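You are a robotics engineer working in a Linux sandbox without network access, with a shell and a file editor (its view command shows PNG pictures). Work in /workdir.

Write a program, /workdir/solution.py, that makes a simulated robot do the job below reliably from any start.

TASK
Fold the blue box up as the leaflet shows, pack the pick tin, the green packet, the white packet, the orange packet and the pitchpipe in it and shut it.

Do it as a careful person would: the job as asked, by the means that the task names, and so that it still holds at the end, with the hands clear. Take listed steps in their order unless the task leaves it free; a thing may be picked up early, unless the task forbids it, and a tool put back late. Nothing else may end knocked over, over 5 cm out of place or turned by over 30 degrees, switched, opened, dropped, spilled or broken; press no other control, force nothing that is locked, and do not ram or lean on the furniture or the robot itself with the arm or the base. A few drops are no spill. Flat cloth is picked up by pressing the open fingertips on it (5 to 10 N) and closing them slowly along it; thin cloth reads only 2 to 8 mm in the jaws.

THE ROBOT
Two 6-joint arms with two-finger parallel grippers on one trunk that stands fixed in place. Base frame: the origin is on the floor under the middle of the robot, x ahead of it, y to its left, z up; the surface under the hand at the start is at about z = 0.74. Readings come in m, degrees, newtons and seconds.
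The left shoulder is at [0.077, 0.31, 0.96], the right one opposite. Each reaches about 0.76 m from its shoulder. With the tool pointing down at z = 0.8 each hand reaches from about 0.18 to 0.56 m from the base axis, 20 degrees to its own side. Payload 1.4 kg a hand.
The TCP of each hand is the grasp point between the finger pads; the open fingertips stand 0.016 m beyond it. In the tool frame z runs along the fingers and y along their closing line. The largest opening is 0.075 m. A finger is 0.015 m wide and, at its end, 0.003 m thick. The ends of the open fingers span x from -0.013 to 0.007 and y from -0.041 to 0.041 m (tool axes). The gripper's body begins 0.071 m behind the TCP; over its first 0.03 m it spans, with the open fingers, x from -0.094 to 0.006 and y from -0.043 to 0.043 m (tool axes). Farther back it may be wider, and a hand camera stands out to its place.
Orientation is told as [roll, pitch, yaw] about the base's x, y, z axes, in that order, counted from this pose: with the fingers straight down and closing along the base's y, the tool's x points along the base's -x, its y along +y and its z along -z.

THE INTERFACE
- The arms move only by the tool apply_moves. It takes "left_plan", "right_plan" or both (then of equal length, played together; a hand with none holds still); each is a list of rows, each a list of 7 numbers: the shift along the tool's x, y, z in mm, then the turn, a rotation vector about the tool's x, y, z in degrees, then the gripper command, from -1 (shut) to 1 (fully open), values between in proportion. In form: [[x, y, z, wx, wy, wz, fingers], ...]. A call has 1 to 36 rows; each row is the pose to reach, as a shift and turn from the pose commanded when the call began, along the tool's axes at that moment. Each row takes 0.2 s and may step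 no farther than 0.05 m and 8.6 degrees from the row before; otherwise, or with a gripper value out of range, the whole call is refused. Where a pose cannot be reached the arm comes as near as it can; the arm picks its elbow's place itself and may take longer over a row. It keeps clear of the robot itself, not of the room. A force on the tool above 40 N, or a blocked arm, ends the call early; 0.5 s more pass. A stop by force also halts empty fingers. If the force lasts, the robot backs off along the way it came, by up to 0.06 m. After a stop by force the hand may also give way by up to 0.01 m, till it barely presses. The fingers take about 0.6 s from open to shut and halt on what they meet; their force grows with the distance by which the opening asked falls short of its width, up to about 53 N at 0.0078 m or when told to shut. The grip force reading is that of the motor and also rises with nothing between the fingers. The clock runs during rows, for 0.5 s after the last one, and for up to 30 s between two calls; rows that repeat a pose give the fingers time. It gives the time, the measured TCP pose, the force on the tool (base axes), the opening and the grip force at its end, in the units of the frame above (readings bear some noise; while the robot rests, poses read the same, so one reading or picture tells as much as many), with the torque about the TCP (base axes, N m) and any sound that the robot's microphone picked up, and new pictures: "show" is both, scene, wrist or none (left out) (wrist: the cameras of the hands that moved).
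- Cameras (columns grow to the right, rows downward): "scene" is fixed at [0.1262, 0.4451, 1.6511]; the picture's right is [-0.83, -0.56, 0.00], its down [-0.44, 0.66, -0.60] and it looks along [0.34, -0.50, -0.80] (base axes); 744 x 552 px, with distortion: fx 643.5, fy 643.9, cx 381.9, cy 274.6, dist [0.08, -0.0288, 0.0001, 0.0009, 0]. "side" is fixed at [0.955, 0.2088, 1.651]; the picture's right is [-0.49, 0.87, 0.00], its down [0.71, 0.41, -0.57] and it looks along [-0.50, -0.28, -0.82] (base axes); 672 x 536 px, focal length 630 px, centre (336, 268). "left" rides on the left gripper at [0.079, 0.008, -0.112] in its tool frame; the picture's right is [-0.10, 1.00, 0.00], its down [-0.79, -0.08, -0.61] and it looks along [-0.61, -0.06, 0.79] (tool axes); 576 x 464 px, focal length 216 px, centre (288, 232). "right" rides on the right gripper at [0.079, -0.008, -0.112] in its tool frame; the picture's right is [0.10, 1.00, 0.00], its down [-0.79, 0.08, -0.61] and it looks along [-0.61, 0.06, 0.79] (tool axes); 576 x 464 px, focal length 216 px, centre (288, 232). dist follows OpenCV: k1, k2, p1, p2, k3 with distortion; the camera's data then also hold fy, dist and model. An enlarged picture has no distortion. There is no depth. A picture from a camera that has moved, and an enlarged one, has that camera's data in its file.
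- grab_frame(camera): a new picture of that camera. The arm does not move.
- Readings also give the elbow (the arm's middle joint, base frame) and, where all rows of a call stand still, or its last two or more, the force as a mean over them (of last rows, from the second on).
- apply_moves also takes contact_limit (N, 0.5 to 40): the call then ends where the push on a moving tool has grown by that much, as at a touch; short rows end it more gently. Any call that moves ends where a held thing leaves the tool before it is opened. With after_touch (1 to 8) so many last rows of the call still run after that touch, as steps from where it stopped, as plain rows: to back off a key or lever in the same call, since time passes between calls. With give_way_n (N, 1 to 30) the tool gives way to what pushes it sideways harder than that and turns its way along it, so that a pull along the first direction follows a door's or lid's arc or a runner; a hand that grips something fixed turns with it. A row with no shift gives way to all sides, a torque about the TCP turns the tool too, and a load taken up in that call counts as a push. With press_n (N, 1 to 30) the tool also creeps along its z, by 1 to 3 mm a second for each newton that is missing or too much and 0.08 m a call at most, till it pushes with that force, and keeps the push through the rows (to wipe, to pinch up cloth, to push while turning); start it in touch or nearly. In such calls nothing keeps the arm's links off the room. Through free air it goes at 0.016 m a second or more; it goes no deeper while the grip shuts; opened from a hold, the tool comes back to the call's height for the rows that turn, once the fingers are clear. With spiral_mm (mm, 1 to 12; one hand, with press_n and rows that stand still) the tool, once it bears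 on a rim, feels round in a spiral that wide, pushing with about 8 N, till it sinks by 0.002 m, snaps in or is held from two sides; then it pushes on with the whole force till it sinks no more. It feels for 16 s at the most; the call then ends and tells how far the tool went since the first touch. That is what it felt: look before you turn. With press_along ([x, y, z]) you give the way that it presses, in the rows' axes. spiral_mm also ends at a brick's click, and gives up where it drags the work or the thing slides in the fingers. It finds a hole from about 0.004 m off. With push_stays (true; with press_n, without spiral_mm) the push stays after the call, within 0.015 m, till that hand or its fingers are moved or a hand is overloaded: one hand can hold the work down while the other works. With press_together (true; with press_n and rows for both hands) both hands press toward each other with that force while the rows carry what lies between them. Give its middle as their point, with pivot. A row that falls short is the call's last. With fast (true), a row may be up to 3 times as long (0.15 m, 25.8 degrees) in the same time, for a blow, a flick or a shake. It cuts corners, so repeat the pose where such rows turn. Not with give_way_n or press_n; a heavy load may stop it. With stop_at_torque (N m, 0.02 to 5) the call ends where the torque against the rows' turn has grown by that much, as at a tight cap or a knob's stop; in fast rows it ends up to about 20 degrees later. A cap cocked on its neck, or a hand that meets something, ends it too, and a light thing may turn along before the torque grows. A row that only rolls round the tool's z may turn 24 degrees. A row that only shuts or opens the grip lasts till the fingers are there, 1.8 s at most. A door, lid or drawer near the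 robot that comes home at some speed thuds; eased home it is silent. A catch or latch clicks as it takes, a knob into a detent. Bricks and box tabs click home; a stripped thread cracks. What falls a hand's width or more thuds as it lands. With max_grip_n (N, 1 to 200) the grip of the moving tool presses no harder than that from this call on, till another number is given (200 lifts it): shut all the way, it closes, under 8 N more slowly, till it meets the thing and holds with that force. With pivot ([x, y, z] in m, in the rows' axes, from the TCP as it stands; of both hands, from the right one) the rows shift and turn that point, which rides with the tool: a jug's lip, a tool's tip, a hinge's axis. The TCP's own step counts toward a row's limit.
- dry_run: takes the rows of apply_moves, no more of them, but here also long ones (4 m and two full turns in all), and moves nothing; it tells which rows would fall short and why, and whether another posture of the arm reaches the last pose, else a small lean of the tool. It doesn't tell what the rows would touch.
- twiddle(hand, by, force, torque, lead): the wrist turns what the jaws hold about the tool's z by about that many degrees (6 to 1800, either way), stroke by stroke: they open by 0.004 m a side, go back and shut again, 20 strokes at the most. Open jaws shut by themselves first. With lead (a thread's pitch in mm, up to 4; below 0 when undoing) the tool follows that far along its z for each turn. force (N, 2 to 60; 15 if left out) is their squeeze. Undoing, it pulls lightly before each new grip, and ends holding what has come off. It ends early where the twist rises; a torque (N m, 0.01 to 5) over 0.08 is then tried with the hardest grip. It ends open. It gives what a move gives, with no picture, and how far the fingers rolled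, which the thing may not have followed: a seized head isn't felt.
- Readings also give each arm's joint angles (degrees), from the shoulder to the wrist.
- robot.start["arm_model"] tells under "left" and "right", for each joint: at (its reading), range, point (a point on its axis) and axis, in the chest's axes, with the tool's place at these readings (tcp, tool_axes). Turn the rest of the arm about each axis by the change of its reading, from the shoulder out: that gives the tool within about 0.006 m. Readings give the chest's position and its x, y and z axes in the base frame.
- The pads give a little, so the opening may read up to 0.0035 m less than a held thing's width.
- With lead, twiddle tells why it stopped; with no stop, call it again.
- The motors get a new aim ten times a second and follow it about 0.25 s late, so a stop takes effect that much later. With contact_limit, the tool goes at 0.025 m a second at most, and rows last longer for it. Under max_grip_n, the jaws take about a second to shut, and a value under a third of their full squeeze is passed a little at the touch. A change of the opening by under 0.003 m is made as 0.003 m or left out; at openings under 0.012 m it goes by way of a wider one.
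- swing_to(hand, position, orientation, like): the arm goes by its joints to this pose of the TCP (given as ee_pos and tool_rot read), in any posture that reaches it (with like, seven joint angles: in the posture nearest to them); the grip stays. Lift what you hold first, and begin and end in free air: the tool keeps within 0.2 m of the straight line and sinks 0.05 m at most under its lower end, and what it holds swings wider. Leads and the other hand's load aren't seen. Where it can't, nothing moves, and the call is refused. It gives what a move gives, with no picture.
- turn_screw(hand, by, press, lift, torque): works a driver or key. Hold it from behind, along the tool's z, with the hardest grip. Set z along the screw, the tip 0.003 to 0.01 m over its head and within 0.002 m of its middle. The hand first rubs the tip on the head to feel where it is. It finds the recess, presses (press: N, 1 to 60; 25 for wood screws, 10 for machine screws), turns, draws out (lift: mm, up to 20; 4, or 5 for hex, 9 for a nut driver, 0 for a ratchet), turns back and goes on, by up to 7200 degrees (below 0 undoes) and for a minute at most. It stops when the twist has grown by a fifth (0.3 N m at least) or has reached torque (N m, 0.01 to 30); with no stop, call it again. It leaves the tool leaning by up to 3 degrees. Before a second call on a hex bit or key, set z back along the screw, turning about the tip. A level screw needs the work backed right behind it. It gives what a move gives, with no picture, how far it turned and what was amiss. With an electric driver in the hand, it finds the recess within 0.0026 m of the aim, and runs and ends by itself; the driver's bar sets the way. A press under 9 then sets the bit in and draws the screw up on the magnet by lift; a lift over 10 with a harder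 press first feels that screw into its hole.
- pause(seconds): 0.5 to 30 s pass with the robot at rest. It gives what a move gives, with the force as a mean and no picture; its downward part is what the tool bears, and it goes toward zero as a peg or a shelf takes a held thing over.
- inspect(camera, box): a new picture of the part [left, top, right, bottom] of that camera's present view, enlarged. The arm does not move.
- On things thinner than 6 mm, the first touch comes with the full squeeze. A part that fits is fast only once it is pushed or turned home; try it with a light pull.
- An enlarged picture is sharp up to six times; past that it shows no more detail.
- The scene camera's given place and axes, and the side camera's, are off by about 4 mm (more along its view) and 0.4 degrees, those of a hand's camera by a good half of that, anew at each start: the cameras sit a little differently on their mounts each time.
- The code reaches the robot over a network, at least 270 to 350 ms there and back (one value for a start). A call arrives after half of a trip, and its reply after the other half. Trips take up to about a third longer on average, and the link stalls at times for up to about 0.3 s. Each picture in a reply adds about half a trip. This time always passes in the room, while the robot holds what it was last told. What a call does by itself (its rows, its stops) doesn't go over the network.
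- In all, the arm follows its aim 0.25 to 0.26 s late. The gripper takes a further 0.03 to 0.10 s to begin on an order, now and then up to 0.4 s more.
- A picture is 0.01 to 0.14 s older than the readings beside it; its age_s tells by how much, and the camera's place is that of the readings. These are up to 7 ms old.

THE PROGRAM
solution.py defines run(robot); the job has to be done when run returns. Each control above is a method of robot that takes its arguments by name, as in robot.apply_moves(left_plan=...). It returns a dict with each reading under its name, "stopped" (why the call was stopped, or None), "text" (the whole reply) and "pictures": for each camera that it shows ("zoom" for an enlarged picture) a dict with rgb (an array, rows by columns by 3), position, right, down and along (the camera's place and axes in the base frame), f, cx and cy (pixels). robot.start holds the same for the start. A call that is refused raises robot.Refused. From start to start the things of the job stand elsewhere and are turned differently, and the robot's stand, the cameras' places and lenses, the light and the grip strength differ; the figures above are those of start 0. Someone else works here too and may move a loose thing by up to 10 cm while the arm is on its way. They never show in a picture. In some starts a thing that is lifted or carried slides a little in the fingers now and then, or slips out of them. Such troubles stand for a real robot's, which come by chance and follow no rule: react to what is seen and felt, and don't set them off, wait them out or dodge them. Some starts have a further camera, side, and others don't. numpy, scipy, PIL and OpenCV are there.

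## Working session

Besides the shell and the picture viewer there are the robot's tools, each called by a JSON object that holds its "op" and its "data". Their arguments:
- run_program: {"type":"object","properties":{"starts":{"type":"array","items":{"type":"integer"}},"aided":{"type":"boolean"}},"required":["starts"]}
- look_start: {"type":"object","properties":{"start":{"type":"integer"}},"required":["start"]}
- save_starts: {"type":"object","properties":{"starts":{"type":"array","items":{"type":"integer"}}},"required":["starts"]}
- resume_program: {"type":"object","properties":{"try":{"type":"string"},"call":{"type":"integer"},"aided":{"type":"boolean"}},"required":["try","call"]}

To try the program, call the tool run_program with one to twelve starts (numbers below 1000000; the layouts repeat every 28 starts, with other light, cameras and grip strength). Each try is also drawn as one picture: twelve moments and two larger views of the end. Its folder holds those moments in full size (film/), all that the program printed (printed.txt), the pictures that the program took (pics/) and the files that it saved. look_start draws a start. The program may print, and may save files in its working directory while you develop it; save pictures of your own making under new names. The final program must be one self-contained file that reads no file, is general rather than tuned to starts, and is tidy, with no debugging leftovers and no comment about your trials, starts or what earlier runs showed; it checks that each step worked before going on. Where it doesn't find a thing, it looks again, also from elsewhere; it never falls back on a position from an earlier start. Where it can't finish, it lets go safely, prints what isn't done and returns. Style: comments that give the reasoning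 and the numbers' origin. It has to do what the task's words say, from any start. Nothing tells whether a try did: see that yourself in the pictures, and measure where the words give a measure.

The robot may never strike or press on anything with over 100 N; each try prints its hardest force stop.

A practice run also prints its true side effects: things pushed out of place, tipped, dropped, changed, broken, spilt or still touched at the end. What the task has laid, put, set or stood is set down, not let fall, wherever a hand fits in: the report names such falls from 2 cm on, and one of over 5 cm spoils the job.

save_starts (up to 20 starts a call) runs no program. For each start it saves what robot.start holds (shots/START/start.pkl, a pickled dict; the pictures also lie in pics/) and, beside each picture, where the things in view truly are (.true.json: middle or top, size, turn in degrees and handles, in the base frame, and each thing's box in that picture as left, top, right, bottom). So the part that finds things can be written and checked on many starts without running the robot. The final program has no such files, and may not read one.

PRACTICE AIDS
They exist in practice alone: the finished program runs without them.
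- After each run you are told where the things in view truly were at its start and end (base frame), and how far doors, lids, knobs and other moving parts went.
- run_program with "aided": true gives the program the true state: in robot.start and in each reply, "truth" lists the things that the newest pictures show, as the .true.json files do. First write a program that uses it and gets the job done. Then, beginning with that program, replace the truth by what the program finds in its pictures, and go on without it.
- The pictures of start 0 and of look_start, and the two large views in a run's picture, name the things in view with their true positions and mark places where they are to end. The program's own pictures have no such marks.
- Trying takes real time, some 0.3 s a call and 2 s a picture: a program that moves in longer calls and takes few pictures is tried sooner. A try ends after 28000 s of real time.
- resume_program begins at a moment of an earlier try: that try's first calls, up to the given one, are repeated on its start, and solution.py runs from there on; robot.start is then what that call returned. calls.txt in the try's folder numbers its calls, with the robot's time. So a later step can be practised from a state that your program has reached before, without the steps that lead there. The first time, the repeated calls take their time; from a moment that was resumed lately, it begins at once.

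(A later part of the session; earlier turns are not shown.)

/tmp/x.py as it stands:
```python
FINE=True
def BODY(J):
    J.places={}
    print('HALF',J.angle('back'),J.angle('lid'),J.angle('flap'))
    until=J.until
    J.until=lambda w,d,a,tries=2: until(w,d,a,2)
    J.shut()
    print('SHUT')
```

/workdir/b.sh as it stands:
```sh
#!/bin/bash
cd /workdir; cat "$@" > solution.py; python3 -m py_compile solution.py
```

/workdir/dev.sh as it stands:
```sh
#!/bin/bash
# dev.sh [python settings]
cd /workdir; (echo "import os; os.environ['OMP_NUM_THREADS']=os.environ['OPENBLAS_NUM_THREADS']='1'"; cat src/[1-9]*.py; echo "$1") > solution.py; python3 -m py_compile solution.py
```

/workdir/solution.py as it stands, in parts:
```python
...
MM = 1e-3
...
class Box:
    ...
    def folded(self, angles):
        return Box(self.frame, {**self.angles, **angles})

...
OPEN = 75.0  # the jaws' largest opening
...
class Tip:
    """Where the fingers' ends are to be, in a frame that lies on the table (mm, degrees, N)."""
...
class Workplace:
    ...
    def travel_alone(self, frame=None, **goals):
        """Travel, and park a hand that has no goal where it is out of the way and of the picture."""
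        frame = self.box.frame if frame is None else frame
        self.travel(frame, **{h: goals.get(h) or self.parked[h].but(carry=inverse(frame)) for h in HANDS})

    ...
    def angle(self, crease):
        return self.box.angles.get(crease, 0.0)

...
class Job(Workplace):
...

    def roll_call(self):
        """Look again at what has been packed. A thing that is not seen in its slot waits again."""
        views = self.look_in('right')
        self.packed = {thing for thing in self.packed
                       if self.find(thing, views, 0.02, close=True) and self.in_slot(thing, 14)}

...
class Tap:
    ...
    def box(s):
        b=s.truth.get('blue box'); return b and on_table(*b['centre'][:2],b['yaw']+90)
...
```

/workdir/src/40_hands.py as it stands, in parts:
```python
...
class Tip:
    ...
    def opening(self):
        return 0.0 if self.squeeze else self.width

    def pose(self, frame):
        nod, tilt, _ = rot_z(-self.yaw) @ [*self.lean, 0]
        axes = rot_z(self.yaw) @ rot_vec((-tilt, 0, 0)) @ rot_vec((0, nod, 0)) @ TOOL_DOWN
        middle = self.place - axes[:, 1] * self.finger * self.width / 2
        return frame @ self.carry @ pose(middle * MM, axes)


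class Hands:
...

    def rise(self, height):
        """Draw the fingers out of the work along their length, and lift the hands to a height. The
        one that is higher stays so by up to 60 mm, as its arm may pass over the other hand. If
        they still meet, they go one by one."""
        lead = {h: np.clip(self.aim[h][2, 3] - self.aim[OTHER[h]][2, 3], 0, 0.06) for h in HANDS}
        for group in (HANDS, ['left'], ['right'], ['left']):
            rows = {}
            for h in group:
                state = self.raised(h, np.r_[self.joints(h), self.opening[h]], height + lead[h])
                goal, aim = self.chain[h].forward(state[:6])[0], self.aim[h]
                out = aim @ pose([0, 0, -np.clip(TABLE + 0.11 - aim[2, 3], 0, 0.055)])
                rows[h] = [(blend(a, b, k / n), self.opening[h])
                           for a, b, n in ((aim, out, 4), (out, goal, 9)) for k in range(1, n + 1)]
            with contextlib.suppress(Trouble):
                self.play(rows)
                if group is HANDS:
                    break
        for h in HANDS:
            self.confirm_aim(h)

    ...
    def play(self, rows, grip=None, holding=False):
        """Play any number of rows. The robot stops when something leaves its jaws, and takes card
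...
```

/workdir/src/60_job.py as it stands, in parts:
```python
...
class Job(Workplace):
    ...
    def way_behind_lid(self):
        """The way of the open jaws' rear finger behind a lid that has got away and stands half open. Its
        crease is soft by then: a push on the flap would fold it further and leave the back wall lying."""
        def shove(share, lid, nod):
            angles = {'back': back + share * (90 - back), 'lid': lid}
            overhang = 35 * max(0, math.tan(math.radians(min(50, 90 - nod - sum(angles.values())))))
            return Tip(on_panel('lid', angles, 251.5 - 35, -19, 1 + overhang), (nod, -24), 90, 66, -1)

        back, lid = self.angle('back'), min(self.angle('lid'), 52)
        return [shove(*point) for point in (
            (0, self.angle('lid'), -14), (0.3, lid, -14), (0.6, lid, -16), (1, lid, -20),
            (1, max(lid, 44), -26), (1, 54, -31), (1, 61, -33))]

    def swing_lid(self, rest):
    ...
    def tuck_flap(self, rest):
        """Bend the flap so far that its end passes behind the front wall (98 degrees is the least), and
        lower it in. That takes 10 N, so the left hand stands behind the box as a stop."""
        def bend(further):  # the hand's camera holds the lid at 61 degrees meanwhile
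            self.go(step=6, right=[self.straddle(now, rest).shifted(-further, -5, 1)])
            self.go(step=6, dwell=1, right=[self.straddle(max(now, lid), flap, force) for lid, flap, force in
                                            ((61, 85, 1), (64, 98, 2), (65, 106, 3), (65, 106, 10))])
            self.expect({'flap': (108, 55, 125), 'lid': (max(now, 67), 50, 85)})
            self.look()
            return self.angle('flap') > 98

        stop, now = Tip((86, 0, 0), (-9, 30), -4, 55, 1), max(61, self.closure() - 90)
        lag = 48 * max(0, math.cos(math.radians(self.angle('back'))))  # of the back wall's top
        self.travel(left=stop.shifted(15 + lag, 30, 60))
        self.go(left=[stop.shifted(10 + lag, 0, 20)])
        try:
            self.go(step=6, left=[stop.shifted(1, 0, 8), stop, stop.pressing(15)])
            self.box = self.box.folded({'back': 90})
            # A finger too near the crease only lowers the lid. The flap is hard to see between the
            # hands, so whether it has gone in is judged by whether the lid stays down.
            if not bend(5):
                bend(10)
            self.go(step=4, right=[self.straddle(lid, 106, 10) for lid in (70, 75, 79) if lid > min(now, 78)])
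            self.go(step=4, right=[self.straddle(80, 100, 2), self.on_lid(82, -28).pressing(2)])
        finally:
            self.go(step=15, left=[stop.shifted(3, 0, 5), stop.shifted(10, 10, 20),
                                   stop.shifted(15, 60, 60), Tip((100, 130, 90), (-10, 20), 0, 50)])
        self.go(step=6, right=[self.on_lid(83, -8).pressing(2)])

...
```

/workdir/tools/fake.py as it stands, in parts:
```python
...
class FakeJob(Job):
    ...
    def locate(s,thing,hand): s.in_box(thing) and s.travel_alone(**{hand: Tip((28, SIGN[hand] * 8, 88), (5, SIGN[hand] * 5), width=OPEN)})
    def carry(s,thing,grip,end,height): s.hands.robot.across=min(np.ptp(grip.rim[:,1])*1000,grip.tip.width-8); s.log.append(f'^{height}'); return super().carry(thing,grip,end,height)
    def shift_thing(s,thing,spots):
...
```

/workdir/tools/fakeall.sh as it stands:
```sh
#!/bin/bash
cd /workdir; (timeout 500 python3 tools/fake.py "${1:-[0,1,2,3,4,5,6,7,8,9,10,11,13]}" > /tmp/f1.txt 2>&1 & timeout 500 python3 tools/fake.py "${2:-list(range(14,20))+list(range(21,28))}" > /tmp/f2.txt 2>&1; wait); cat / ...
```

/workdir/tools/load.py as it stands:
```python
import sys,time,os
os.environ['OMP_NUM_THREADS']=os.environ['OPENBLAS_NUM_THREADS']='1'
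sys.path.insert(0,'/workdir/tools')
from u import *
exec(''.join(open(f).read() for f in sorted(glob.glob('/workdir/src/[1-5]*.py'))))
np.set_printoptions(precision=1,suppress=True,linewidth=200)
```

{"op": "resume_program", "data": {"try": "109_start511", "call": 546, "aided": true}}

```text
start 511: the program ran to its end; ended at 1250 s after 118 calls; force stops 0; side effects: none; picture: runs/116_start511/film.png
truly, at the start (base frame, m): blue box middle [0.404, -0.213, 0.741], turned -75.0 degrees; pick tin middle [0.314, -0.007, 0.748], turned -144.0 degrees; blue box inside top [0.406, -0.213, 0.743], turned -75.0 degrees; green packet middle [0.399, -0.02, 0.749], turned -178.0 degrees; white packet middle [0.511, 0.041, 0.748], turned -38.0 degrees; orange packet middle [0.371, -0.473, 0.75], turned -128.0 degrees; pitchpipe middle [0.546, -0.389, 0.748], turned -28.0 degrees; hand brush middle [0.405, 0.285, 0.889], turned -88.0 degrees; blue box right front ear middle [0.339, -0.345, 0.741], turned to -0.0 degrees (shut 90.0, open 0.0); sponge middle [0.402, 0.575, 0.866]; blue box right side middle [0.433, -0.32, 0.741], turned to 0.0 degrees (shut 90.0, open 0.0); blue box wall top middle [0.286, -0.245, 0.741], turned to -0.0 degrees (shut 90.0, open 0.0); blue box front wall middle [0.312, -0.238, 0.741], turned to -0.0 degrees (shut 90.0, open 0.0); blue box inner wall middle [0.261, -0.252, 0.741], turned to -0.0 degrees (shut 90.0, open 0.0); sanding block middle [0.485, 0.575, 0.865], turned -84.0 degrees; maple blank middle [0.574, 0.47, 0.862], turned -90.0 degrees
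truly, at the end (base frame, m): blue box middle [0.289, -0.133, 0.741], turned -96.0 degrees; pick tin middle [0.323, -0.106, 0.751], turned -94.0 degrees; blue box inside top [0.291, -0.133, 0.743], turned -96.0 degrees; green packet middle [0.337, -0.256, 0.749], turned -179.0 degrees; white packet middle [0.264, -0.127, 0.751], turned -6.0 degrees; orange packet middle [0.256, -0.176, 0.753], turned 174.0 degrees; pitchpipe middle [0.311, -0.177, 0.751], turned -33.0 degrees; blue box right lid wing middle [0.345, -0.223, 0.841], turned to 85.0 degrees (shut 90.0, open 0.0); blue box left lid wing middle [0.363, -0.061, 0.841], turned to 98.2 degrees (shut 90.0, open 0.0); blue box right side middle [0.28, -0.219, 0.765], turned to 89.7 degrees (shut 90.0, open 0.0); blue box left side middle [0.299, -0.047, 0.765], turned to 89.8 degrees (shut 90.0, open 0.0); blue box lid flap middle [0.354, -0.141, 0.926], turned to -15.9 degrees (shut 90.0, open 0.0); blue box wall top middle [0.221, -0.126, 0.788], turned to 94.3 degrees (shut 90.0, open 0.0); blue box lid middle [0.372, -0.142, 0.843], turned to 53.5 degrees (shut 90.0, open 0.0); blue box right back ear middle [0.35, -0.201, 0.765], turned to 89.6 degrees (shut 90.0, open 0.0); blue box left back ear middle [0.363, -0.081, 0.765], turned to 91.9 degrees (shut 90.0, open 0.0)
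truly, parts that move: blue box right front ear turns from 90 (shut) to 0 (open) degrees: -0 at the start, -47.6 to 155.1 on the way, 89.6 at the end; blue box right side turns from 90 (shut) to 0 (open) degrees: 0 at the start, 0 to 151.7 on the way, 89.7 at the end; blue box wall top turns from 90 (shut) to 0 (open) degrees: -0 at the start, -0 to 95.1 on the way, 94.3 at the end; blue box front wall turns from 90 (shut) to 0 (open) degrees: -0 at the start, -0 to 90.6 on the way, 89.4 at the end; blue box inner wall turns from 90 (shut) to 0 (open) degrees: -0 at the start, -0 to 109.2 on the way, 84.8 at the end; blue box right back ear turns from 90 (shut) to 0 (open) degrees: 0 at the start, -47.5 to 158.1 on the way, 89.6 at the end; blue box left front ear turns from 90 (shut) to 0 (open) degrees: -0 at the start, -35.6 to 156.3 on the way, 89.6 at the end; blue box left side turns from 90 (shut) to 0 (open) degrees: 0 at the start, -0.1 to 148.7 on the way, 89.8 at the end
end
```

```bash
cd /workdir && cut -c1-200 runs/116_start511/log.txt; ls runs/116_start511/pics | grep png | tr '\n' ' '
```

```text
>> 547 RESYNC left confirm_aim:1055
>> 548 RESYNC right confirm_aim:1055
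553 LOOK run:2373 4p 2.5s 743/718 e(-0,-2)0.0 s(1,-0)3 back:48(0) lid:36(35) ls:89(0) lfe:82(0) rs:90(0) rbe:90(0)
>> HALF 47.57114796611716 35.64945191365393 69.61989939403149
554 fine:2376 l(-69,54,81)w0F(-1,1,2) box(-0,-2,1)0/0 ls:89 
558 LOOK swing_lid:2159 4p 0.5s 891/802 e(0,-1)-0.4 s(1,-1)3 back:48(0) rs:90(0) rbe:91(0)
559 fine:2376 l(-67,53,53)w0F(0,1,5) r(108,-18,124)w65F(0,-1,2) box(-2,-0,1)1/0 
560 fine:2379 l(-67,53,53)w0F(0,0,5) box(-2,-0,1)1/0 lid:37 
    [('back', 0), ('lid', 37), ('flap', 70), ('lw', 98), ('rw', 91)]
563 fine:2379 l(-67,53,53)w0F(1,1,5) box(-2,-0,1)1/0 lid:43 
    [('back', 0), ('lid', 43), ('flap', 70), ('lw', 98), ('rw', 91)]
566 fine:2379 l(-67,53,53)w0F(0,0,6) r(-22,-19,108)w65F(3,0,0) box(-2,-0,1)1/0 lid:52 
    [('back', 0), ('lid', 52), ('flap', 70), ('lw', 98), ('rw', 91)]
569 fine:2379 r(-22,-15,102)w66F(0,-12,15) box(-6,4,1)-2/0 
    [('back', 0), ('lid', 52), ('flap', 70), ('lw', 98), ('rw', 91)]
572 fine:2379 l(-72,70,57)w0F(1,-3,-2) r(-28,-17,97)w67F(1,0,2) box(-9,6,1)-2/0 lid:54 
573 fine:2379 l(-77,114,71)w0F(1,-2,-3) box(-9,6,1)-2/0 
574 fine:2379 l(-77,125,75)w0F(1,-3,-4) r(-29,-17,96)w67F(0,0,2) box(-9,6,1)-2/0 rs:90 
575 fine:2379 l(-77,125,75)w0F(0,-2,-1) r(-38,-18,84)w67F(1,-1,2) box(-9,6,1)-2/0 lid:58 
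    [('back', 0), ('lid', 58), ('flap', 70), ('lw', 98), ('rw', 91)]
581 LOOK swing_lid:2166 4p 2.7s 625/486 e(0,-2)-0.8 s(-9,6)2 top:96(90) back:88(0) lid:58(58) flap:71(70) rbe:91(0)
582 fine:2376 l(100,6,75)w55F(3,-2,0) r(-29,-27,83)w67F(0,-1,2) box(0,-2,1)-1/0 back:87 rbe:89 
583 fine:2376 l(94,-23,34)w55F(-6,6,1) box(0,-2,1)-1/0 
584 fine:2376 l(85,-22,13)w54F(2,1,22) r(-31,-28,80)w67F(-1,0,2) box(-1,-2,1)0/0 back:90 flap:65 lid:61 
585 fine:2376 l(85,-25,18)w55F(-2,3,2) r(-58,-25,107)w29F(0,-1,1) box(-1,-1,1)0/0 flap:14 stopped in row 7 (right hand): the held thing left the tool; the commanded pose is now the measured 
586 fine:2376 l(83,-22,12)w54F(1,3,24) r(-58,-25,109)w30F(2,2,-2) box(-1,-1,1)0/0 flap:12 
587 fine:2376 l(84,-23,12)w54F(-2,6,22) r(-32,-24,100)w27F(-3,-1,0) box(-1,-2,1)0/0 flap:-9 
591 LOOK bend:2192 4p 0.9s 285/242 e(1,-1)-0.7 s(-10,5)3 lid:59(61) flap:77(-9)
592 fine:2376 l(87,-23,15)w54F(-1,7,22) r(-59,-24,111)w27F(1,2,-1) box(1,-1,1)-1/0 flap:10 
593 fine:2376 l(87,-23,15)w54F(0,6,23) r(-31,-23,100)w27F(-2,1,-1) box(2,-1,1)0/0 flap:-8 
597 LOOK bend:2192 4p 0.9s 290/245 e(1,-2)0.1 s(-10,6)3 lid:60(61) flap:75(-8)
598 fine:2376 l(87,-24,16)w54F(-1,6,23) r(-33,-22,79)w28F(0,-1,3) box(1,-2,1)0/0 flap:10 lid:67 
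599 fine:2376 l(87,-24,16)w54F(-2,5,23) r(-49,-19,61)w34F(-1,-1,-1) box(-3,0,1)-1/0 flap:-36 lid:79 
600 fine:2376 l(99,129,87)w49F(5,-3,-1) box(-3,0,1)-1/0 
601 fine:2376 l(99,129,87)w49F(4,-2,0) r(-49,-20,65)w34F(-3,-1,2) box(-3,0,1)-1/0 flap:-65 lid:82 
602 fine:2376 l(99,129,87)w49F(2,-2,0) r(-54,-21,51)w34F(-3,1,3) box(-3,0,1)-1/0 flap:-86 lid:91 
603 fine:2376 l(99,129,87)w49F(2,-2,0) box(-14,-8,1)-3/0 lid:52 flap:-26 back:50 
607 LOOK until:1194 4p 39.9s 624/546 e(-0,-3)-0.1 s(-23,-0)0 back:51(50) lid:51(52) flap:30(-26)
608 fine:2379 box(-0,-3,1)-0/0 
609 fine:2379 box(-0,-3,1)-0/0 
610 fine:2379 box(-0,-3,1)-0/0 
611 fine:2379 box(-0,-3,1)-0/0 
612 fine:2379 box(-0,-3,1)-0/0 
613 fine:2379 box(-0,-3,1)-0/0 
614 fine:2379 l(-69,55,78)w0F(0,0,2) box(-0,-3,1)-0/0 
615 fine:2379 l(-70,56,78)w0F(0,1,1) box(-0,-3,1)-0/0 
616 fine:2379 box(-0,-3,1)-0/0 
    [('back', 50), ('lid', 52), ('flap', -26), ('lw', 98), ('rw', 91)]
619 fine:2379 box(-0,-3,1)-0/0 
    [('back', 50), ('lid', 52), ('flap', -26), ('lw', 98), ('rw', 91)]
622 fine:2379 box(-0,-3,1)-0/0 
    [('back', 50), ('lid', 52), ('flap', -26), ('lw', 98), ('rw', 91)]
628 LOOK swing_lid:2159 4p 0.4s 844/643 e(-0,-2)-0.4 s(-23,-1)0 flap:37(-26)
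629 fine:2376 l(-65,51,54)w0F(0,0,6) box(-0,-2,1)-0/0 flap:-32 lid:56 
630 fine:2379 l(-65,51,54)w0F(1,1,6) r(13,-18,123)w66F(3,1,0) box(-0,-2,1)-0/0 flap:-28 lid:58 
    [('back', 50), ('lid', 58), ('flap', -28), ('lw', 98), ('rw', 91)]
633 fine:2379 l(-69,56,48)w0F(0,0,6) r(-15,-17,112)w66F(4,-1,5) box(-15,-1,1)-4/0 flap:-23 lid:60 
    [('back', 50), ('lid', 60), ('flap', -23), ('lw', 98), ('rw', 91)]
636 fine:2379 l(-67,61,46)w0F(-1,11,4) r(-15,-14,108)w64F(4,-20,22) box(-17,2,2)-5/0 flap:-8 top:95 inner:85 
    [('back', 50), ('lid', 60), ('flap', -8), ('lw', 98), ('rw', 91)]
639 fine:2379 l(-72,71,53)w0F(2,-2,-2) r(-17,-9,108)w66F(-3,-1,11) box(-17,8,1)-4/0 flap:-5 rw:90 
640 fine:2379 l(-77,114,70)w0F(1,-3,-4) box(-17,8,1)-4/0 
641 fine:2379 l(-78,124,74)w0F(2,-2,-3) box(-17,8,1)-4/0 
642 fine:2379 l(-78,126,73)w0F(0,-2,-2) r(-15,-9,106)w66F(0,-1,10) box(-17,8,1)-4/0 flap:2 
    [('back', 50), ('lid', 60), ('flap', 2), ('lw', 98), ('rw', 90)]
652 LOOK swing_lid:2166 8p 107.7s 651/445 e(1,-1)-0.8 s(-40,9)-2 inner:92(85) back:67(50) lid:61(60) flap:39(2)
>> Could not shut the lid (the lid has not come along); looking again.
653 fine:2376 l(-67,113,73)w30F(0,-1,0) box(1,-1,1)0/0 
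654 fine:2376 r(0,-19,102)w75F(0,0,8) box(2,-2,1)0/0 
655 fine:2376 box(-20,-13,1)1/0 flap:-16 lid:54 
660 fine:2376 box(-20,-13,1)1/0 
664 LOOK until:1194 8p 68.0s 350/240 e(-9,-1)-0.1 s(-52,-2)-1 inner:92(85) back:69(50) lid:37(54) flap:39(-16)
>> NOT DONE could not shut the lid
598_right.png 601_side.png 602_side.png 604_scene.png 605_left.png 606_right.png 608_side.png 609_scene.png 610_left.png 611_right.png 614_side.png 615_right.png 617_side.png 618_right.png 620_side.png 621_right.png 623_side.png 624_right.png 629_side.png 630_right.png 631_side.png 632_scene.png 633_left.png 634_right.png 641_side.png 642_scene.png 643_left.png 644_right.png 647_side.png 648_scene.png 649_left.png 650_right.png 657_side.png 658_scene.png 659_left.png 660_right.png 670_side.png 671_right.png 673_side.png 674_right.png 676_side.png 677_right.png 678_side.png 679_scene.png 680_left.png 681_right.png 684_side.png 685_right.png 687_side.png 688_right.png 690_side.png 691_right.png 696_side.png 697_right.png 698_side.png 699_scene.png 700_left.png 701_right.png 702_side.png 703_scene.png 704_left.png 705_right.png 709_side.png 710_scene.png 711_left.png 712_right.png 714_side.png 715_scene.png 716_left.png 717_right.png 
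```

```bash
cd /workdir && python3 - <<'EOF'
import sys,re
sys.path.insert(0,'tools'); from sub import sub
sub('60_job.py',[("251.5 - 35, -19, 1 + overhang)","251.5 - 35, -44, 1 + overhang)"),
('''        return [shove(*point) for point in (
            (0, self.angle('lid'), -14), (0.3, lid, -14), (0.6, lid, -16), (1, lid, -20),
            (1, max(lid, 44), -26), (1, 54, -31), (1, 61, -33))]
''','''        return [shove(*point) for point in ((0, self.angle('lid'), -14), (0.3, lid, -14), (0.6, lid, -16),
                                            (1, lid, -20), (1, max(lid, 46), -26), (1, 61, -33))]
'''),
('''            self.box = self.box.folded({'back': 90})
''','''            self.box = self.box.folded({'back': 90})
            if self.hands.opening['right'] > 50:  # the flap lies between the jaws, and would be pinched
                self.hands.draw_back('right', 50)
'''),
("# the hand's camera holds the lid at 61 degrees meanwhile","# the left hand's camera holds the lid at 61 degrees meanwhile")])
sub('40_hands.py',[('''    def rise(self, height):''','''    def draw_back(self, hand, distance):
        """Move a hand back along its fingers by so many mm."""
        self.play({hand: [(self.aim[hand] @ pose([0, 0, -way * MM]), self.opening[hand])
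                          for way in np.linspace(0, distance, 6)]})

    def rise(self, height):''')])
EOF
sed -i 's/FINE=True/FINE=False/; s/until(w,d,a,2)/until(w,d,a,1)/' /tmp/x.py
./dev.sh "$(cat exp/x46.py /tmp/x.py)"; python3 -c "import ast;ast.parse(open('solution.py').read())"
```

```text
(no output)
```

{"op": "resume_program", "data": {"try": "109_start511", "call": 546, "aided": true}}

```text
start 511: the program ran to its end; ended at 1055 s after 40 calls; force stops 0; side effects: none; picture: runs/117_start511/film.png
truly, at the start (base frame, m): blue box middle [0.404, -0.213, 0.741], turned -75.0 degrees; pick tin middle [0.314, -0.007, 0.748], turned -144.0 degrees; blue box inside top [0.406, -0.213, 0.743], turned -75.0 degrees; green packet middle [0.399, -0.02, 0.749], turned -178.0 degrees; white packet middle [0.511, 0.041, 0.748], turned -38.0 degrees; orange packet middle [0.371, -0.473, 0.75], turned -128.0 degrees; pitchpipe middle [0.546, -0.389, 0.748], turned -28.0 degrees; hand brush middle [0.405, 0.285, 0.889], turned -88.0 degrees; blue box right front ear middle [0.339, -0.345, 0.741], turned to -0.0 degrees (shut 90.0, open 0.0); sponge middle [0.402, 0.575, 0.866]; blue box right side middle [0.433, -0.32, 0.741], turned to 0.0 degrees (shut 90.0, open 0.0); blue box wall top middle [0.286, -0.245, 0.741], turned to -0.0 degrees (shut 90.0, open 0.0); blue box front wall middle [0.312, -0.238, 0.741], turned to -0.0 degrees (shut 90.0, open 0.0); blue box inner wall middle [0.261, -0.252, 0.741], turned to -0.0 degrees (shut 90.0, open 0.0); sanding block middle [0.485, 0.575, 0.865], turned -84.0 degrees; maple blank middle [0.574, 0.47, 0.862], turned -90.0 degrees
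truly, at the end (base frame, m): blue box middle [0.346, -0.138, 0.741], turned -91.0 degrees; blue box inside top [0.347, -0.138, 0.743], turned -91.0 degrees; green packet middle [0.337, -0.256, 0.749], turned -179.0 degrees; blue box left lid wing middle [0.351, -0.059, 0.77], turned to 97.8 degrees (shut 90.0, open 0.0); blue box left side middle [0.347, -0.052, 0.765], turned to 89.4 degrees (shut 90.0, open 0.0); blue box back wall middle [0.418, -0.14, 0.765], turned to 87.4 degrees (shut 90.0, open 0.0); blue box lid middle [0.353, -0.138, 0.788], turned to 93.2 degrees (shut 90.0, open 0.0); blue box wall top middle [0.277, -0.137, 0.789], turned to 90.1 degrees (shut 90.0, open 0.0); blue box lid flap middle [0.285, -0.137, 0.768], turned to 86.4 degrees (shut 90.0, open 0.0); blue box inner wall middle [0.281, -0.137, 0.765], turned to 89.0 degrees (shut 90.0, open 0.0); blue box right lid wing middle [0.349, -0.22, 0.77], turned to 91.1 degrees (shut 90.0, open 0.0); blue box front wall middle [0.274, -0.137, 0.765], turned to 89.4 degrees (shut 90.0, open 0.0); blue box right side middle [0.344, -0.225, 0.765], turned to 90.0 degrees (shut 90.0, open 0.0); hand brush middle [0.405, 0.285, 0.889], turned -88.0 degrees; steel parts dish middle [0.78, 0.27, 0.865], turned -90.0 degrees
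truly, parts that move: blue box right front ear turns from 90 (shut) to 0 (open) degrees: -0 at the start, -0 to 89.6 on the way, 89.6 at the end; blue box right side turns from 90 (shut) to 0 (open) degrees: 0 at the start, 0 to 90.1 on the way, 90 at the end; blue box wall top turns from 90 (shut) to 0 (open) degrees: -0 at the start, -0 to 90.2 on the way, 90.1 at the end; blue box front wall turns from 90 (shut) to 0 (open) degrees: -0 at the start, -0 to 89.4 on the way, 89.4 at the end; blue box inner wall turns from 90 (shut) to 0 (open) degrees: -0 at the start, -0 to 89 on the way, 89 at the end; blue box left lid wing turns from 90 (shut) to 0 (open) degrees: 98.1 at the start, 97.8 to 98.1 on the way, 97.8 at the end; blue box lid flap turns from 90 (shut) to 0 (open) degrees: 70.3 at the start, 70.2 to 127.4 on the way, 86.4 at the end; blue box lid turns from 90 (shut) to 0 (open) degrees: 34.7 at the start, 34.7 to 93.2 on the way, 93.2 at the end
end
```

```bash
cd /workdir && cut -c1-200 runs/117_start511/log.txt; ls runs/117_start511/pics | grep png | tr '\n' ' '
```

```text
>> 547 RESYNC left confirm_aim:1060
>> 548 RESYNC right confirm_aim:1060
553 LOOK run:2379 4p 2.4s 740/713 e(-0,-2)0.0 s(1,-0)3 back:47(0) lid:36(35) ls:89(0) lfe:82(0) rs:90(0) rbe:90(0)
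>> HALF 47.496176940449956 35.72167304570553 69.66381971444304
554 fine:2382 l(-69,53,81)w0F(1,0,0) box(-0,-2,1)0/0 ls:89 
558 LOOK swing_lid:2163 4p 0.5s 963/868 e(0,-1)-0.4 s(1,-1)3 top:97(90) back:48(0) rs:90(0) rbe:91(0)
559 fine:2382 l(-67,51,55)w0F(2,0,7) r(108,-45,124)w65F(-1,0,0) box(0,-1,1)-0/0 rbe:90 
560 fine:2382 l(-67,52,55)w0F(-1,1,8) r(-24,-43,106)w65F(3,1,1) box(0,-1,1)-0/0 lid:52 
561 fine:2382 l(-78,124,76)w0F(1,-2,-2) r(-25,-43,106)w65F(3,0,0) box(-1,-1,1)-0/0 rs:90 
562 fine:2382 l(-78,124,75)w0F(1,-2,-2) r(-37,-43,83)w65F(0,-1,3) box(-1,-1,1)-0/0 lid:60 
566 LOOK swing_lid:2170 4p 2.7s 607/483 e(0,-2)-0.3 s(-0,0)3 back:89(0) lid:60(60) flap:71(70)
567 fine:2382 l(98,7,73)w55F(-5,4,0) r(-36,-44,83)w65F(1,1,0) box(0,-2,1)-0/0 back:89 
568 fine:2382 l(93,-23,35)w55F(-7,6,2) box(0,-2,1)-0/0 
569 fine:2382 l(84,-21,13)w54F(1,3,22) r(-36,-44,82)w65F(1,0,-1) box(-2,-2,1)-0/0 lid:61 
570 fine:2382 r(-63,-66,118)w65F(-1,1,-3) box(-2,-2,1)-0/0 
571 fine:2382 r(-57,-25,109)w29F(-2,-3,-1) box(-2,-2,1)-0/0 
572 fine:2382 l(84,-21,12)w54F(0,4,21) r(-34,-23,97)w29F(-3,-1,0) box(-1,-3,1)1/0 flap:120 
576 LOOK bend:2196 4p 0.9s 307/272 e(1,-1)-0.8 s(-2,-2)5 lid:61(61) flap:126(120)
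577 fine:2382 l(87,-21,16)w54F(0,5,20) r(-36,-21,74)w29F(-3,-3,3) box(1,-1,1)-1/0 flap:127 lid:72 
578 fine:2382 l(87,-21,16)w54F(0,4,21) r(-51,-19,60)w34F(1,0,-1) box(-2,-1,1)-1/0 back:87 flap:92 lid:84 
579 fine:2382 l(100,129,88)w49F(2,-1,-2) box(-2,-1,1)-1/0 
580 fine:2382 l(100,129,88)w49F(1,-1,-2) r(-53,-19,63)w34F(-3,-1,0) box(-2,-1,1)-1/0 lid:86 
581 fine:2382 l(100,129,89)w49F(2,0,-2) r(-57,-21,50)w34F(1,1,6) box(-2,-1,1)-1/0 flap:87 lid:93 
582 fine:2382 box(-2,-1,1)-1/0 
586 LOOK until:1199 4p 2.7s 414/395 e(-0,-2)-0.5 s(-4,-1)5 back:87(87) lid:93(93) flap:68(87) lfe:84(90)
>> SHUT
599_right.png 602_side.png 603_side.png 604_scene.png 605_left.png 606_right.png 608_side.png 609_scene.png 610_left.png 611_right.png 616_side.png 617_scene.png 618_left.png 619_right.png 626_side.png 627_scene.png 628_left.png 629_right.png 636_side.png 637_scene.png 638_left.png 639_right.png 
```

```bash
cd /workdir && python3 - <<'EOF'
s=open('tools/fake.py').read()
if 'def roll_call' not in s:
    s=s.replace("    def carry(s,thing,grip,end,height)","    def roll_call(s): s.travel_alone(right=Tip((28, -8, 88), (5, -5), width=OPEN))\n    def carry(s,thing,grip,end,height)")
open('tools/fake.py','w').write(s)
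EOF
./b.sh src/[1-6]*.py; cp solution.py old/final_b.py; awk 'length>112' solution.py; python3 -m pyflakes solution.py 2>&1 | head; time WHY=1 LOG=1 tools/fakeall.sh '[0,1,2,3,7,8,9]' '[14,16,18,21,22,25,27]'; cmp solution.py old/final_b.py
```

```text
python3.13: No module named pyflakes
0 0 0 T12 ^72 ^72 ^15 wh:102 ^72 ^72 ^72 | 
1 -0.05 -0.05 T8 ^15 wh:85 ^26 pi:141 ^72 ^72 ^72 ^72 ^72 | 
2 0.05 -0.05 T8 ^15 pi:134 ^15 gr:45 ^15 wh:40 ^15 pi:85 ^72 ^72 ^15 wh:261 ^72 ^72 ^72 | carry/brush:-3m5ar
3 0.05 0 T12 ^15 wh:60 ^15 pi:122 ^72 ^72 ^72 ^72 ^15 pi:301 ^72 | 
7 0 -0.1 T12 ^72 pi:80 ^26 gr:200 ^15 wh:72 ^72 ^72 wh:NO wh:NO ^72 wh:57 ^72 ^15 or:161 ^72 ^72 | carry/brush:-0caml sweep/brush:-0m4l
8 0 -0.1 T12 ^15 pi:126 ^15 gr:72 ^72 pi:100 ^72 ^15 gr:209 ^72 ^15 wh:85 ^72 ^72 ^72 | sweep/brush:-0m4l
9 -0.05 -0.05 T12 ^15 wh:45 ^72 ^72 ^72 ^15 or:146 ^72 ^72 | 
14 -0.05 -0.05 T12 ^15 wh:100 ^72 ^15 gr:82 ^72 ^72 ^72 ^72 | 
16 0 0 T12 ^15 pi:45 ^15 pi:128 ^72 ^72 ^72 ^72 ^72 | 
18 0 0 T12 ^15 wh:45 ^15 or:60 ^72 ^72 ^15 wh:243 ^72 ^72 ^72 | 
21 0 0 T10 ^15 gr:152 ^72 ^72 ^15 wh:283 ^72 ^72 ^72 | 
22 0 0 T12 ^72 ^15 gr:224 ^72 ^72 ^15 or:301 ^72 ^72 | 
25 0 -0.05 T12 ^15 gr:28 ^72 ^15 gr:190 ^72 ^72 ^72 ^72 | 
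27 -0.05 -0.1 T12 ^72 ^15 gr:144 ^72 ^72 wh:80 ^72 ^72 ^72 | 
real	1m20.012s
user	2m18.538s
sys	0m0.117s
```

{"op": "run_program", "data": {"starts": [512,513,514,515,516,517,518,519,520,521,522,523]}}

```text
start 512: the program ran to its end; ended at 943 s after 514 calls; force stops 0; side effects: none; picture: runs/118_start512/film.png
truly, at the start (base frame, m): blue box middle [0.445, -0.22, 0.741], turned -75.0 degrees; pick tin middle [0.447, -0.022, 0.748], turned -144.0 degrees; blue box inside top [0.446, -0.22, 0.743], turned -75.0 degrees; green packet middle [0.557, 0.037, 0.749], turned 130.0 degrees; white packet middle [0.331, 0.101, 0.748], turned -179.0 degrees; orange packet middle [0.3, -0.411, 0.75], turned -69.0 degrees; pitchpipe middle [0.588, -0.419, 0.748], turned 169.0 degrees; hand brush middle [0.405, 0.285, 0.889], turned -88.0 degrees; sponge middle [0.402, 0.575, 0.866]; sanding block middle [0.485, 0.575, 0.865], turned -84.0 degrees; maple blank middle [0.574, 0.47, 0.862], turned -90.0 degrees; blue box wall top middle [0.327, -0.252, 0.741], turned to -0.0 degrees (shut 90.0, open 0.0); blue box inner wall middle [0.301, -0.259, 0.741], turned to 0.0 degrees (shut 90.0, open 0.0); blue box front wall middle [0.353, -0.245, 0.741], turned to -0.0 degrees (shut 90.0, open 0.0); blue box right front ear middle [0.379, -0.352, 0.741], turned to -0.0 degrees (shut 90.0, open 0.0); blue box right side middle [0.474, -0.327, 0.741], turned to 0.0 degrees (shut 90.0, open 0.0)
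truly, at the end (base frame, m): blue box inside top [0.336, -0.142, 0.743], turned -93.0 degrees; blue box right lid wing middle [0.333, -0.224, 0.773], turned to 88.7 degrees (shut 90.0, open 0.0); blue box right side middle [0.329, -0.229, 0.765], turned to 89.3 degrees (shut 90.0, open 0.0); blue box wall top middle [0.266, -0.138, 0.789], turned to 90.2 degrees (shut 90.0, open 0.0); sponge middle [0.402, 0.575, 0.866]; blue box lid middle [0.341, -0.142, 0.79], turned to 91.2 degrees (shut 90.0, open 0.0); blue box lid flap middle [0.274, -0.139, 0.773], turned to 88.2 degrees (shut 90.0, open 0.0); blue box front wall middle [0.262, -0.138, 0.765], turned to 89.4 degrees (shut 90.0, open 0.0); blue box back wall middle [0.407, -0.146, 0.765], turned to 87.2 degrees (shut 90.0, open 0.0); blue box left lid wing middle [0.342, -0.063, 0.773], turned to 98.1 degrees (shut 90.0, open 0.0); sanding block middle [0.485, 0.575, 0.865], turned -84.0 degrees; blue box left side middle [0.339, -0.055, 0.765], turned to 89.3 degrees (shut 90.0, open 0.0); hand brush middle [0.405, 0.285, 0.889], turned -88.0 degrees
truly, parts that move: blue box wall top turns from 90 (shut) to 0 (open) degrees: -0 at the start, -0 to 93.5 on the way, 90.2 at the end; blue box inner wall turns from 90 (shut) to 0 (open) degrees: 0 at the start, 0 to 110.3 on the way, 88.9 at the end; blue box front wall turns from 90 (shut) to 0 (open) degrees: -0 at the start, -0.1 to 90.5 on the way, 89.4 at the end; blue box right front ear turns from 90 (shut) to 0 (open) degrees: -0 at the start, -29.6 to 155.3 on the way, 89.6 at the end; blue box right side turns from 90 (shut) to 0 (open) degrees: 0 at the start, 0 to 147.2 on the way, 89.3 at the end; blue box left front ear turns from 90 (shut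) to 0 (open) degrees: -0 at the start, -52.6 to 159.7 on the way, 89.6 at the end; blue box left side turns from 90 (shut) to 0 (open) degrees: 0 at the start, -0.1 to 153.2 on the way, 89.3 at the end; blue box back wall turns from 90 (shut) to 0 (open) degrees: -0 at the start, -0.1 to 90.5 on the way, 87.2 at the end
The box is folded, packed and shut.

start 513: the program ran to its end; ended at 822 s after 453 calls; force stops 0; side effects: none; picture: runs/118_start513/film.png
truly, at the start (base frame, m): blue box middle [0.388, -0.119, 0.741], turned -107.0 degrees; pick tin middle [0.601, 0.138, 0.748], turned 115.0 degrees; blue box inside top [0.39, -0.119, 0.743], turned -107.0 degrees; green packet middle [0.31, 0.117, 0.749], turned 75.0 degrees; white packet middle [0.408, 0.072, 0.748], turned 3.0 degrees; orange packet middle [0.278, -0.396, 0.75], turned 168.0 degrees; pitchpipe middle [0.369, -0.325, 0.748], turned 62.0 degrees; hand brush middle [0.355, 0.335, 0.889], turned -88.0 degrees; blue box right side middle [0.355, -0.224, 0.741], turned to 0.0 degrees (shut 90.0, open 0.0); blue box right front ear middle [0.262, -0.195, 0.741], turned to -0.0 degrees (shut 90.0, open 0.0); blue box right back ear middle [0.446, -0.252, 0.741], turned to 0.0 degrees (shut 90.0, open 0.0); blue box front wall middle [0.297, -0.09, 0.741], turned to -0.0 degrees (shut 90.0, open 0.0); sponge middle [0.352, 0.625, 0.866]; blue box wall top middle [0.271, -0.082, 0.741], turned to -0.0 degrees (shut 90.0, open 0.0); blue box inner wall middle [0.246, -0.074, 0.741], turned to 0.0 degrees (shut 90.0, open 0.0); blue box back wall middle [0.479, -0.147, 0.741], turned to -0.0 degrees (shut 90.0, open 0.0)
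truly, at the end (base frame, m): blue box inside top [0.347, -0.12, 0.743], turned -90.0 degrees; blue box right lid wing middle [0.348, -0.202, 0.772], turned to 92.7 degrees (shut 90.0, open 0.0); blue box right side middle [0.345, -0.207, 0.765], turned to 89.3 degrees (shut 90.0, open 0.0); blue box wall top middle [0.277, -0.12, 0.789], turned to 90.6 degrees (shut 90.0, open 0.0); sponge middle [0.352, 0.625, 0.866]; blue box lid middle [0.352, -0.121, 0.79], turned to 91.4 degrees (shut 90.0, open 0.0); blue box lid flap middle [0.285, -0.12, 0.772], turned to 88.0 degrees (shut 90.0, open 0.0); blue box front wall middle [0.273, -0.12, 0.765], turned to 89.4 degrees (shut 90.0, open 0.0); blue box back wall middle [0.418, -0.121, 0.765], turned to 87.3 degrees (shut 90.0, open 0.0); hand brush middle [0.355, 0.335, 0.889], turned -88.0 degrees; sanding block middle [0.435, 0.625, 0.865], turned -84.0 degrees; blue box left lid wing middle [0.35, -0.04, 0.772], turned to 94.3 degrees (shut 90.0, open 0.0); blue box left side middle [0.346, -0.034, 0.765], turned to 89.3 degrees (shut 90.0, open 0.0); maple blank middle [0.524, 0.52, 0.862], turned -90.0 degrees
truly, parts that move: blue box right side turns from 90 (shut) to 0 (open) degrees: 0 at the start, 0 to 148.3 on the way, 89.3 at the end; blue box right front ear turns from 90 (shut) to 0 (open) degrees: -0 at the start, -34 to 155.8 on the way, 89.6 at the end; blue box right back ear turns from 90 (shut) to 0 (open) degrees: 0 at the start, -34 to 160 on the way, 89.8 at the end; blue box front wall turns from 90 (shut) to 0 (open) degrees: -0 at the start, -0 to 90.5 on the way, 89.4 at the end; blue box wall top turns from 90 (shut) to 0 (open) degrees: -0 at the start, -0 to 96.6 on the way, 90.6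 at the end; blue box inner wall turns from 90 (shut) to 0 (open) degrees: 0 at the start, 0 to 111 on the way, 88.6 at the end; blue box back wall turns from 90 (shut) to 0 (open) degrees: -0 at the start, -0.1 to 90.5 on the way, 87.3 at the end; blue box left front ear turns from 90 (shut) to 0 (open) degrees: -0 at the start, -41.4 to 157.6 on the way, 89.6 at the end
The box is folded, packed and shut.

start 514: the program ran to its end; ended at 845 s after 448 calls; force stops 0; side effects: none; picture: runs/118_start514/film.png
truly, at the start (base frame, m): blue box middle [0.426, -0.097, 0.741], turned -89.0 degrees; pick tin middle [0.482, 0.156, 0.748], turned 23.0 degrees; blue box inside top [0.428, -0.096, 0.743], turned -89.0 degrees; green packet middle [0.315, 0.168, 0.749], turned -18.0 degrees; white packet middle [0.358, 0.085, 0.748], turned 4.0 degrees; orange packet middle [0.334, -0.267, 0.75], turned -6.0 degrees; pitchpipe middle [0.527, -0.336, 0.748], turned 12.0 degrees; blue box right front ear middle [0.331, -0.208, 0.741], turned to -0.0 degrees (shut 90.0, open 0.0); blue box right side middle [0.428, -0.207, 0.741], turned to 0.0 degrees (shut 90.0, open 0.0); blue box front wall middle [0.331, -0.098, 0.741], turned to -0.0 degrees (shut 90.0, open 0.0); blue box wall top middle [0.304, -0.099, 0.741], turned to -0.0 degrees (shut 90.0, open 0.0); blue box inner wall middle [0.277, -0.099, 0.741], turned to 0.0 degrees (shut 90.0, open 0.0); blue box left front ear middle [0.326, 0.012, 0.741], turned to -0.0 degrees (shut 90.0, open 0.0); blue box right back ear middle [0.523, -0.205, 0.741], turned to 0.0 degrees (shut 90.0, open 0.0); blue box left side middle [0.424, 0.014, 0.741], turned to 0.0 degrees (shut 90.0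, open 0.0); blue box back wall middle [0.521, -0.095, 0.741], turned to -0.0 degrees (shut 90.0, open 0.0)
truly, at the end (base frame, m): blue box middle [0.344, -0.084, 0.741], turned -92.0 degrees; blue box inside top [0.346, -0.084, 0.743], turned -92.0 degrees; blue box right lid wing middle [0.345, -0.166, 0.773], turned to 90.8 degrees (shut 90.0, open 0.0); blue box right side middle [0.341, -0.171, 0.765], turned to 89.5 degrees (shut 90.0, open 0.0); blue box wall top middle [0.276, -0.082, 0.788], turned to 92.3 degrees (shut 90.0, open 0.0); blue box lid middle [0.352, -0.085, 0.791], turned to 90.9 degrees (shut 90.0, open 0.0); blue box lid flap middle [0.284, -0.082, 0.774], turned to 88.4 degrees (shut 90.0, open 0.0); blue box front wall middle [0.273, -0.082, 0.765], turned to 89.4 degrees (shut 90.0, open 0.0); blue box inner wall middle [0.28, -0.082, 0.765], turned to 86.9 degrees (shut 90.0, open 0.0); blue box back wall middle [0.417, -0.087, 0.765], turned to 87.3 degrees (shut 90.0, open 0.0); blue box left lid wing middle [0.351, -0.005, 0.773], turned to 98.2 degrees (shut 90.0, open 0.0); sponge middle [0.402, 0.675, 0.866]; blue box left side middle [0.348, 0.002, 0.765], turned to 89.5 degrees (shut 90.0, open 0.0); hand brush middle [0.405, 0.385, 0.889], turned -88.0 degrees; sanding block middle [0.485, 0.675, 0.865], turned -84.0 degrees
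truly, parts that move: blue box right front ear turns from 90 (shut) to 0 (open) degrees: -0 at the start, -28.3 to 159.4 on the way, 89.6 at the end; blue box right side turns from 90 (shut) to 0 (open) degrees: 0 at the start, 0 to 147 on the way, 89.5 at the end; blue box front wall turns from 90 (shut) to 0 (open) degrees: -0 at the start, -0 to 90.5 on the way, 89.4 at the end; blue box wall top turns from 90 (shut) to 0 (open) degrees: -0 at the start, -0 to 96.7 on the way, 92.3 at the end; blue box inner wall turns from 90 (shut) to 0 (open) degrees: 0 at the start, 0 to 111 on the way, 86.9 at the end; blue box left front ear turns from 90 (shut) to 0 (open) degrees: -0 at the start, -29.7 to 160.5 on the way, 89.6 at the end; blue box right back ear turns from 90 (shut) to 0 (open) degrees: 0 at the start, -28.3 to 161 on the way, 90.1 at the end; blue box left side turns from 90 (shut) to 0 (open) degrees: 0 at the start, 0 to 147.3 on the way, 89.5 at the end
The box is folded, packed and shut.

start 515: the program ran to its end; ended at 875 s after 486 calls; force stops 0; side effects: none; picture: runs/118_start515/film.png
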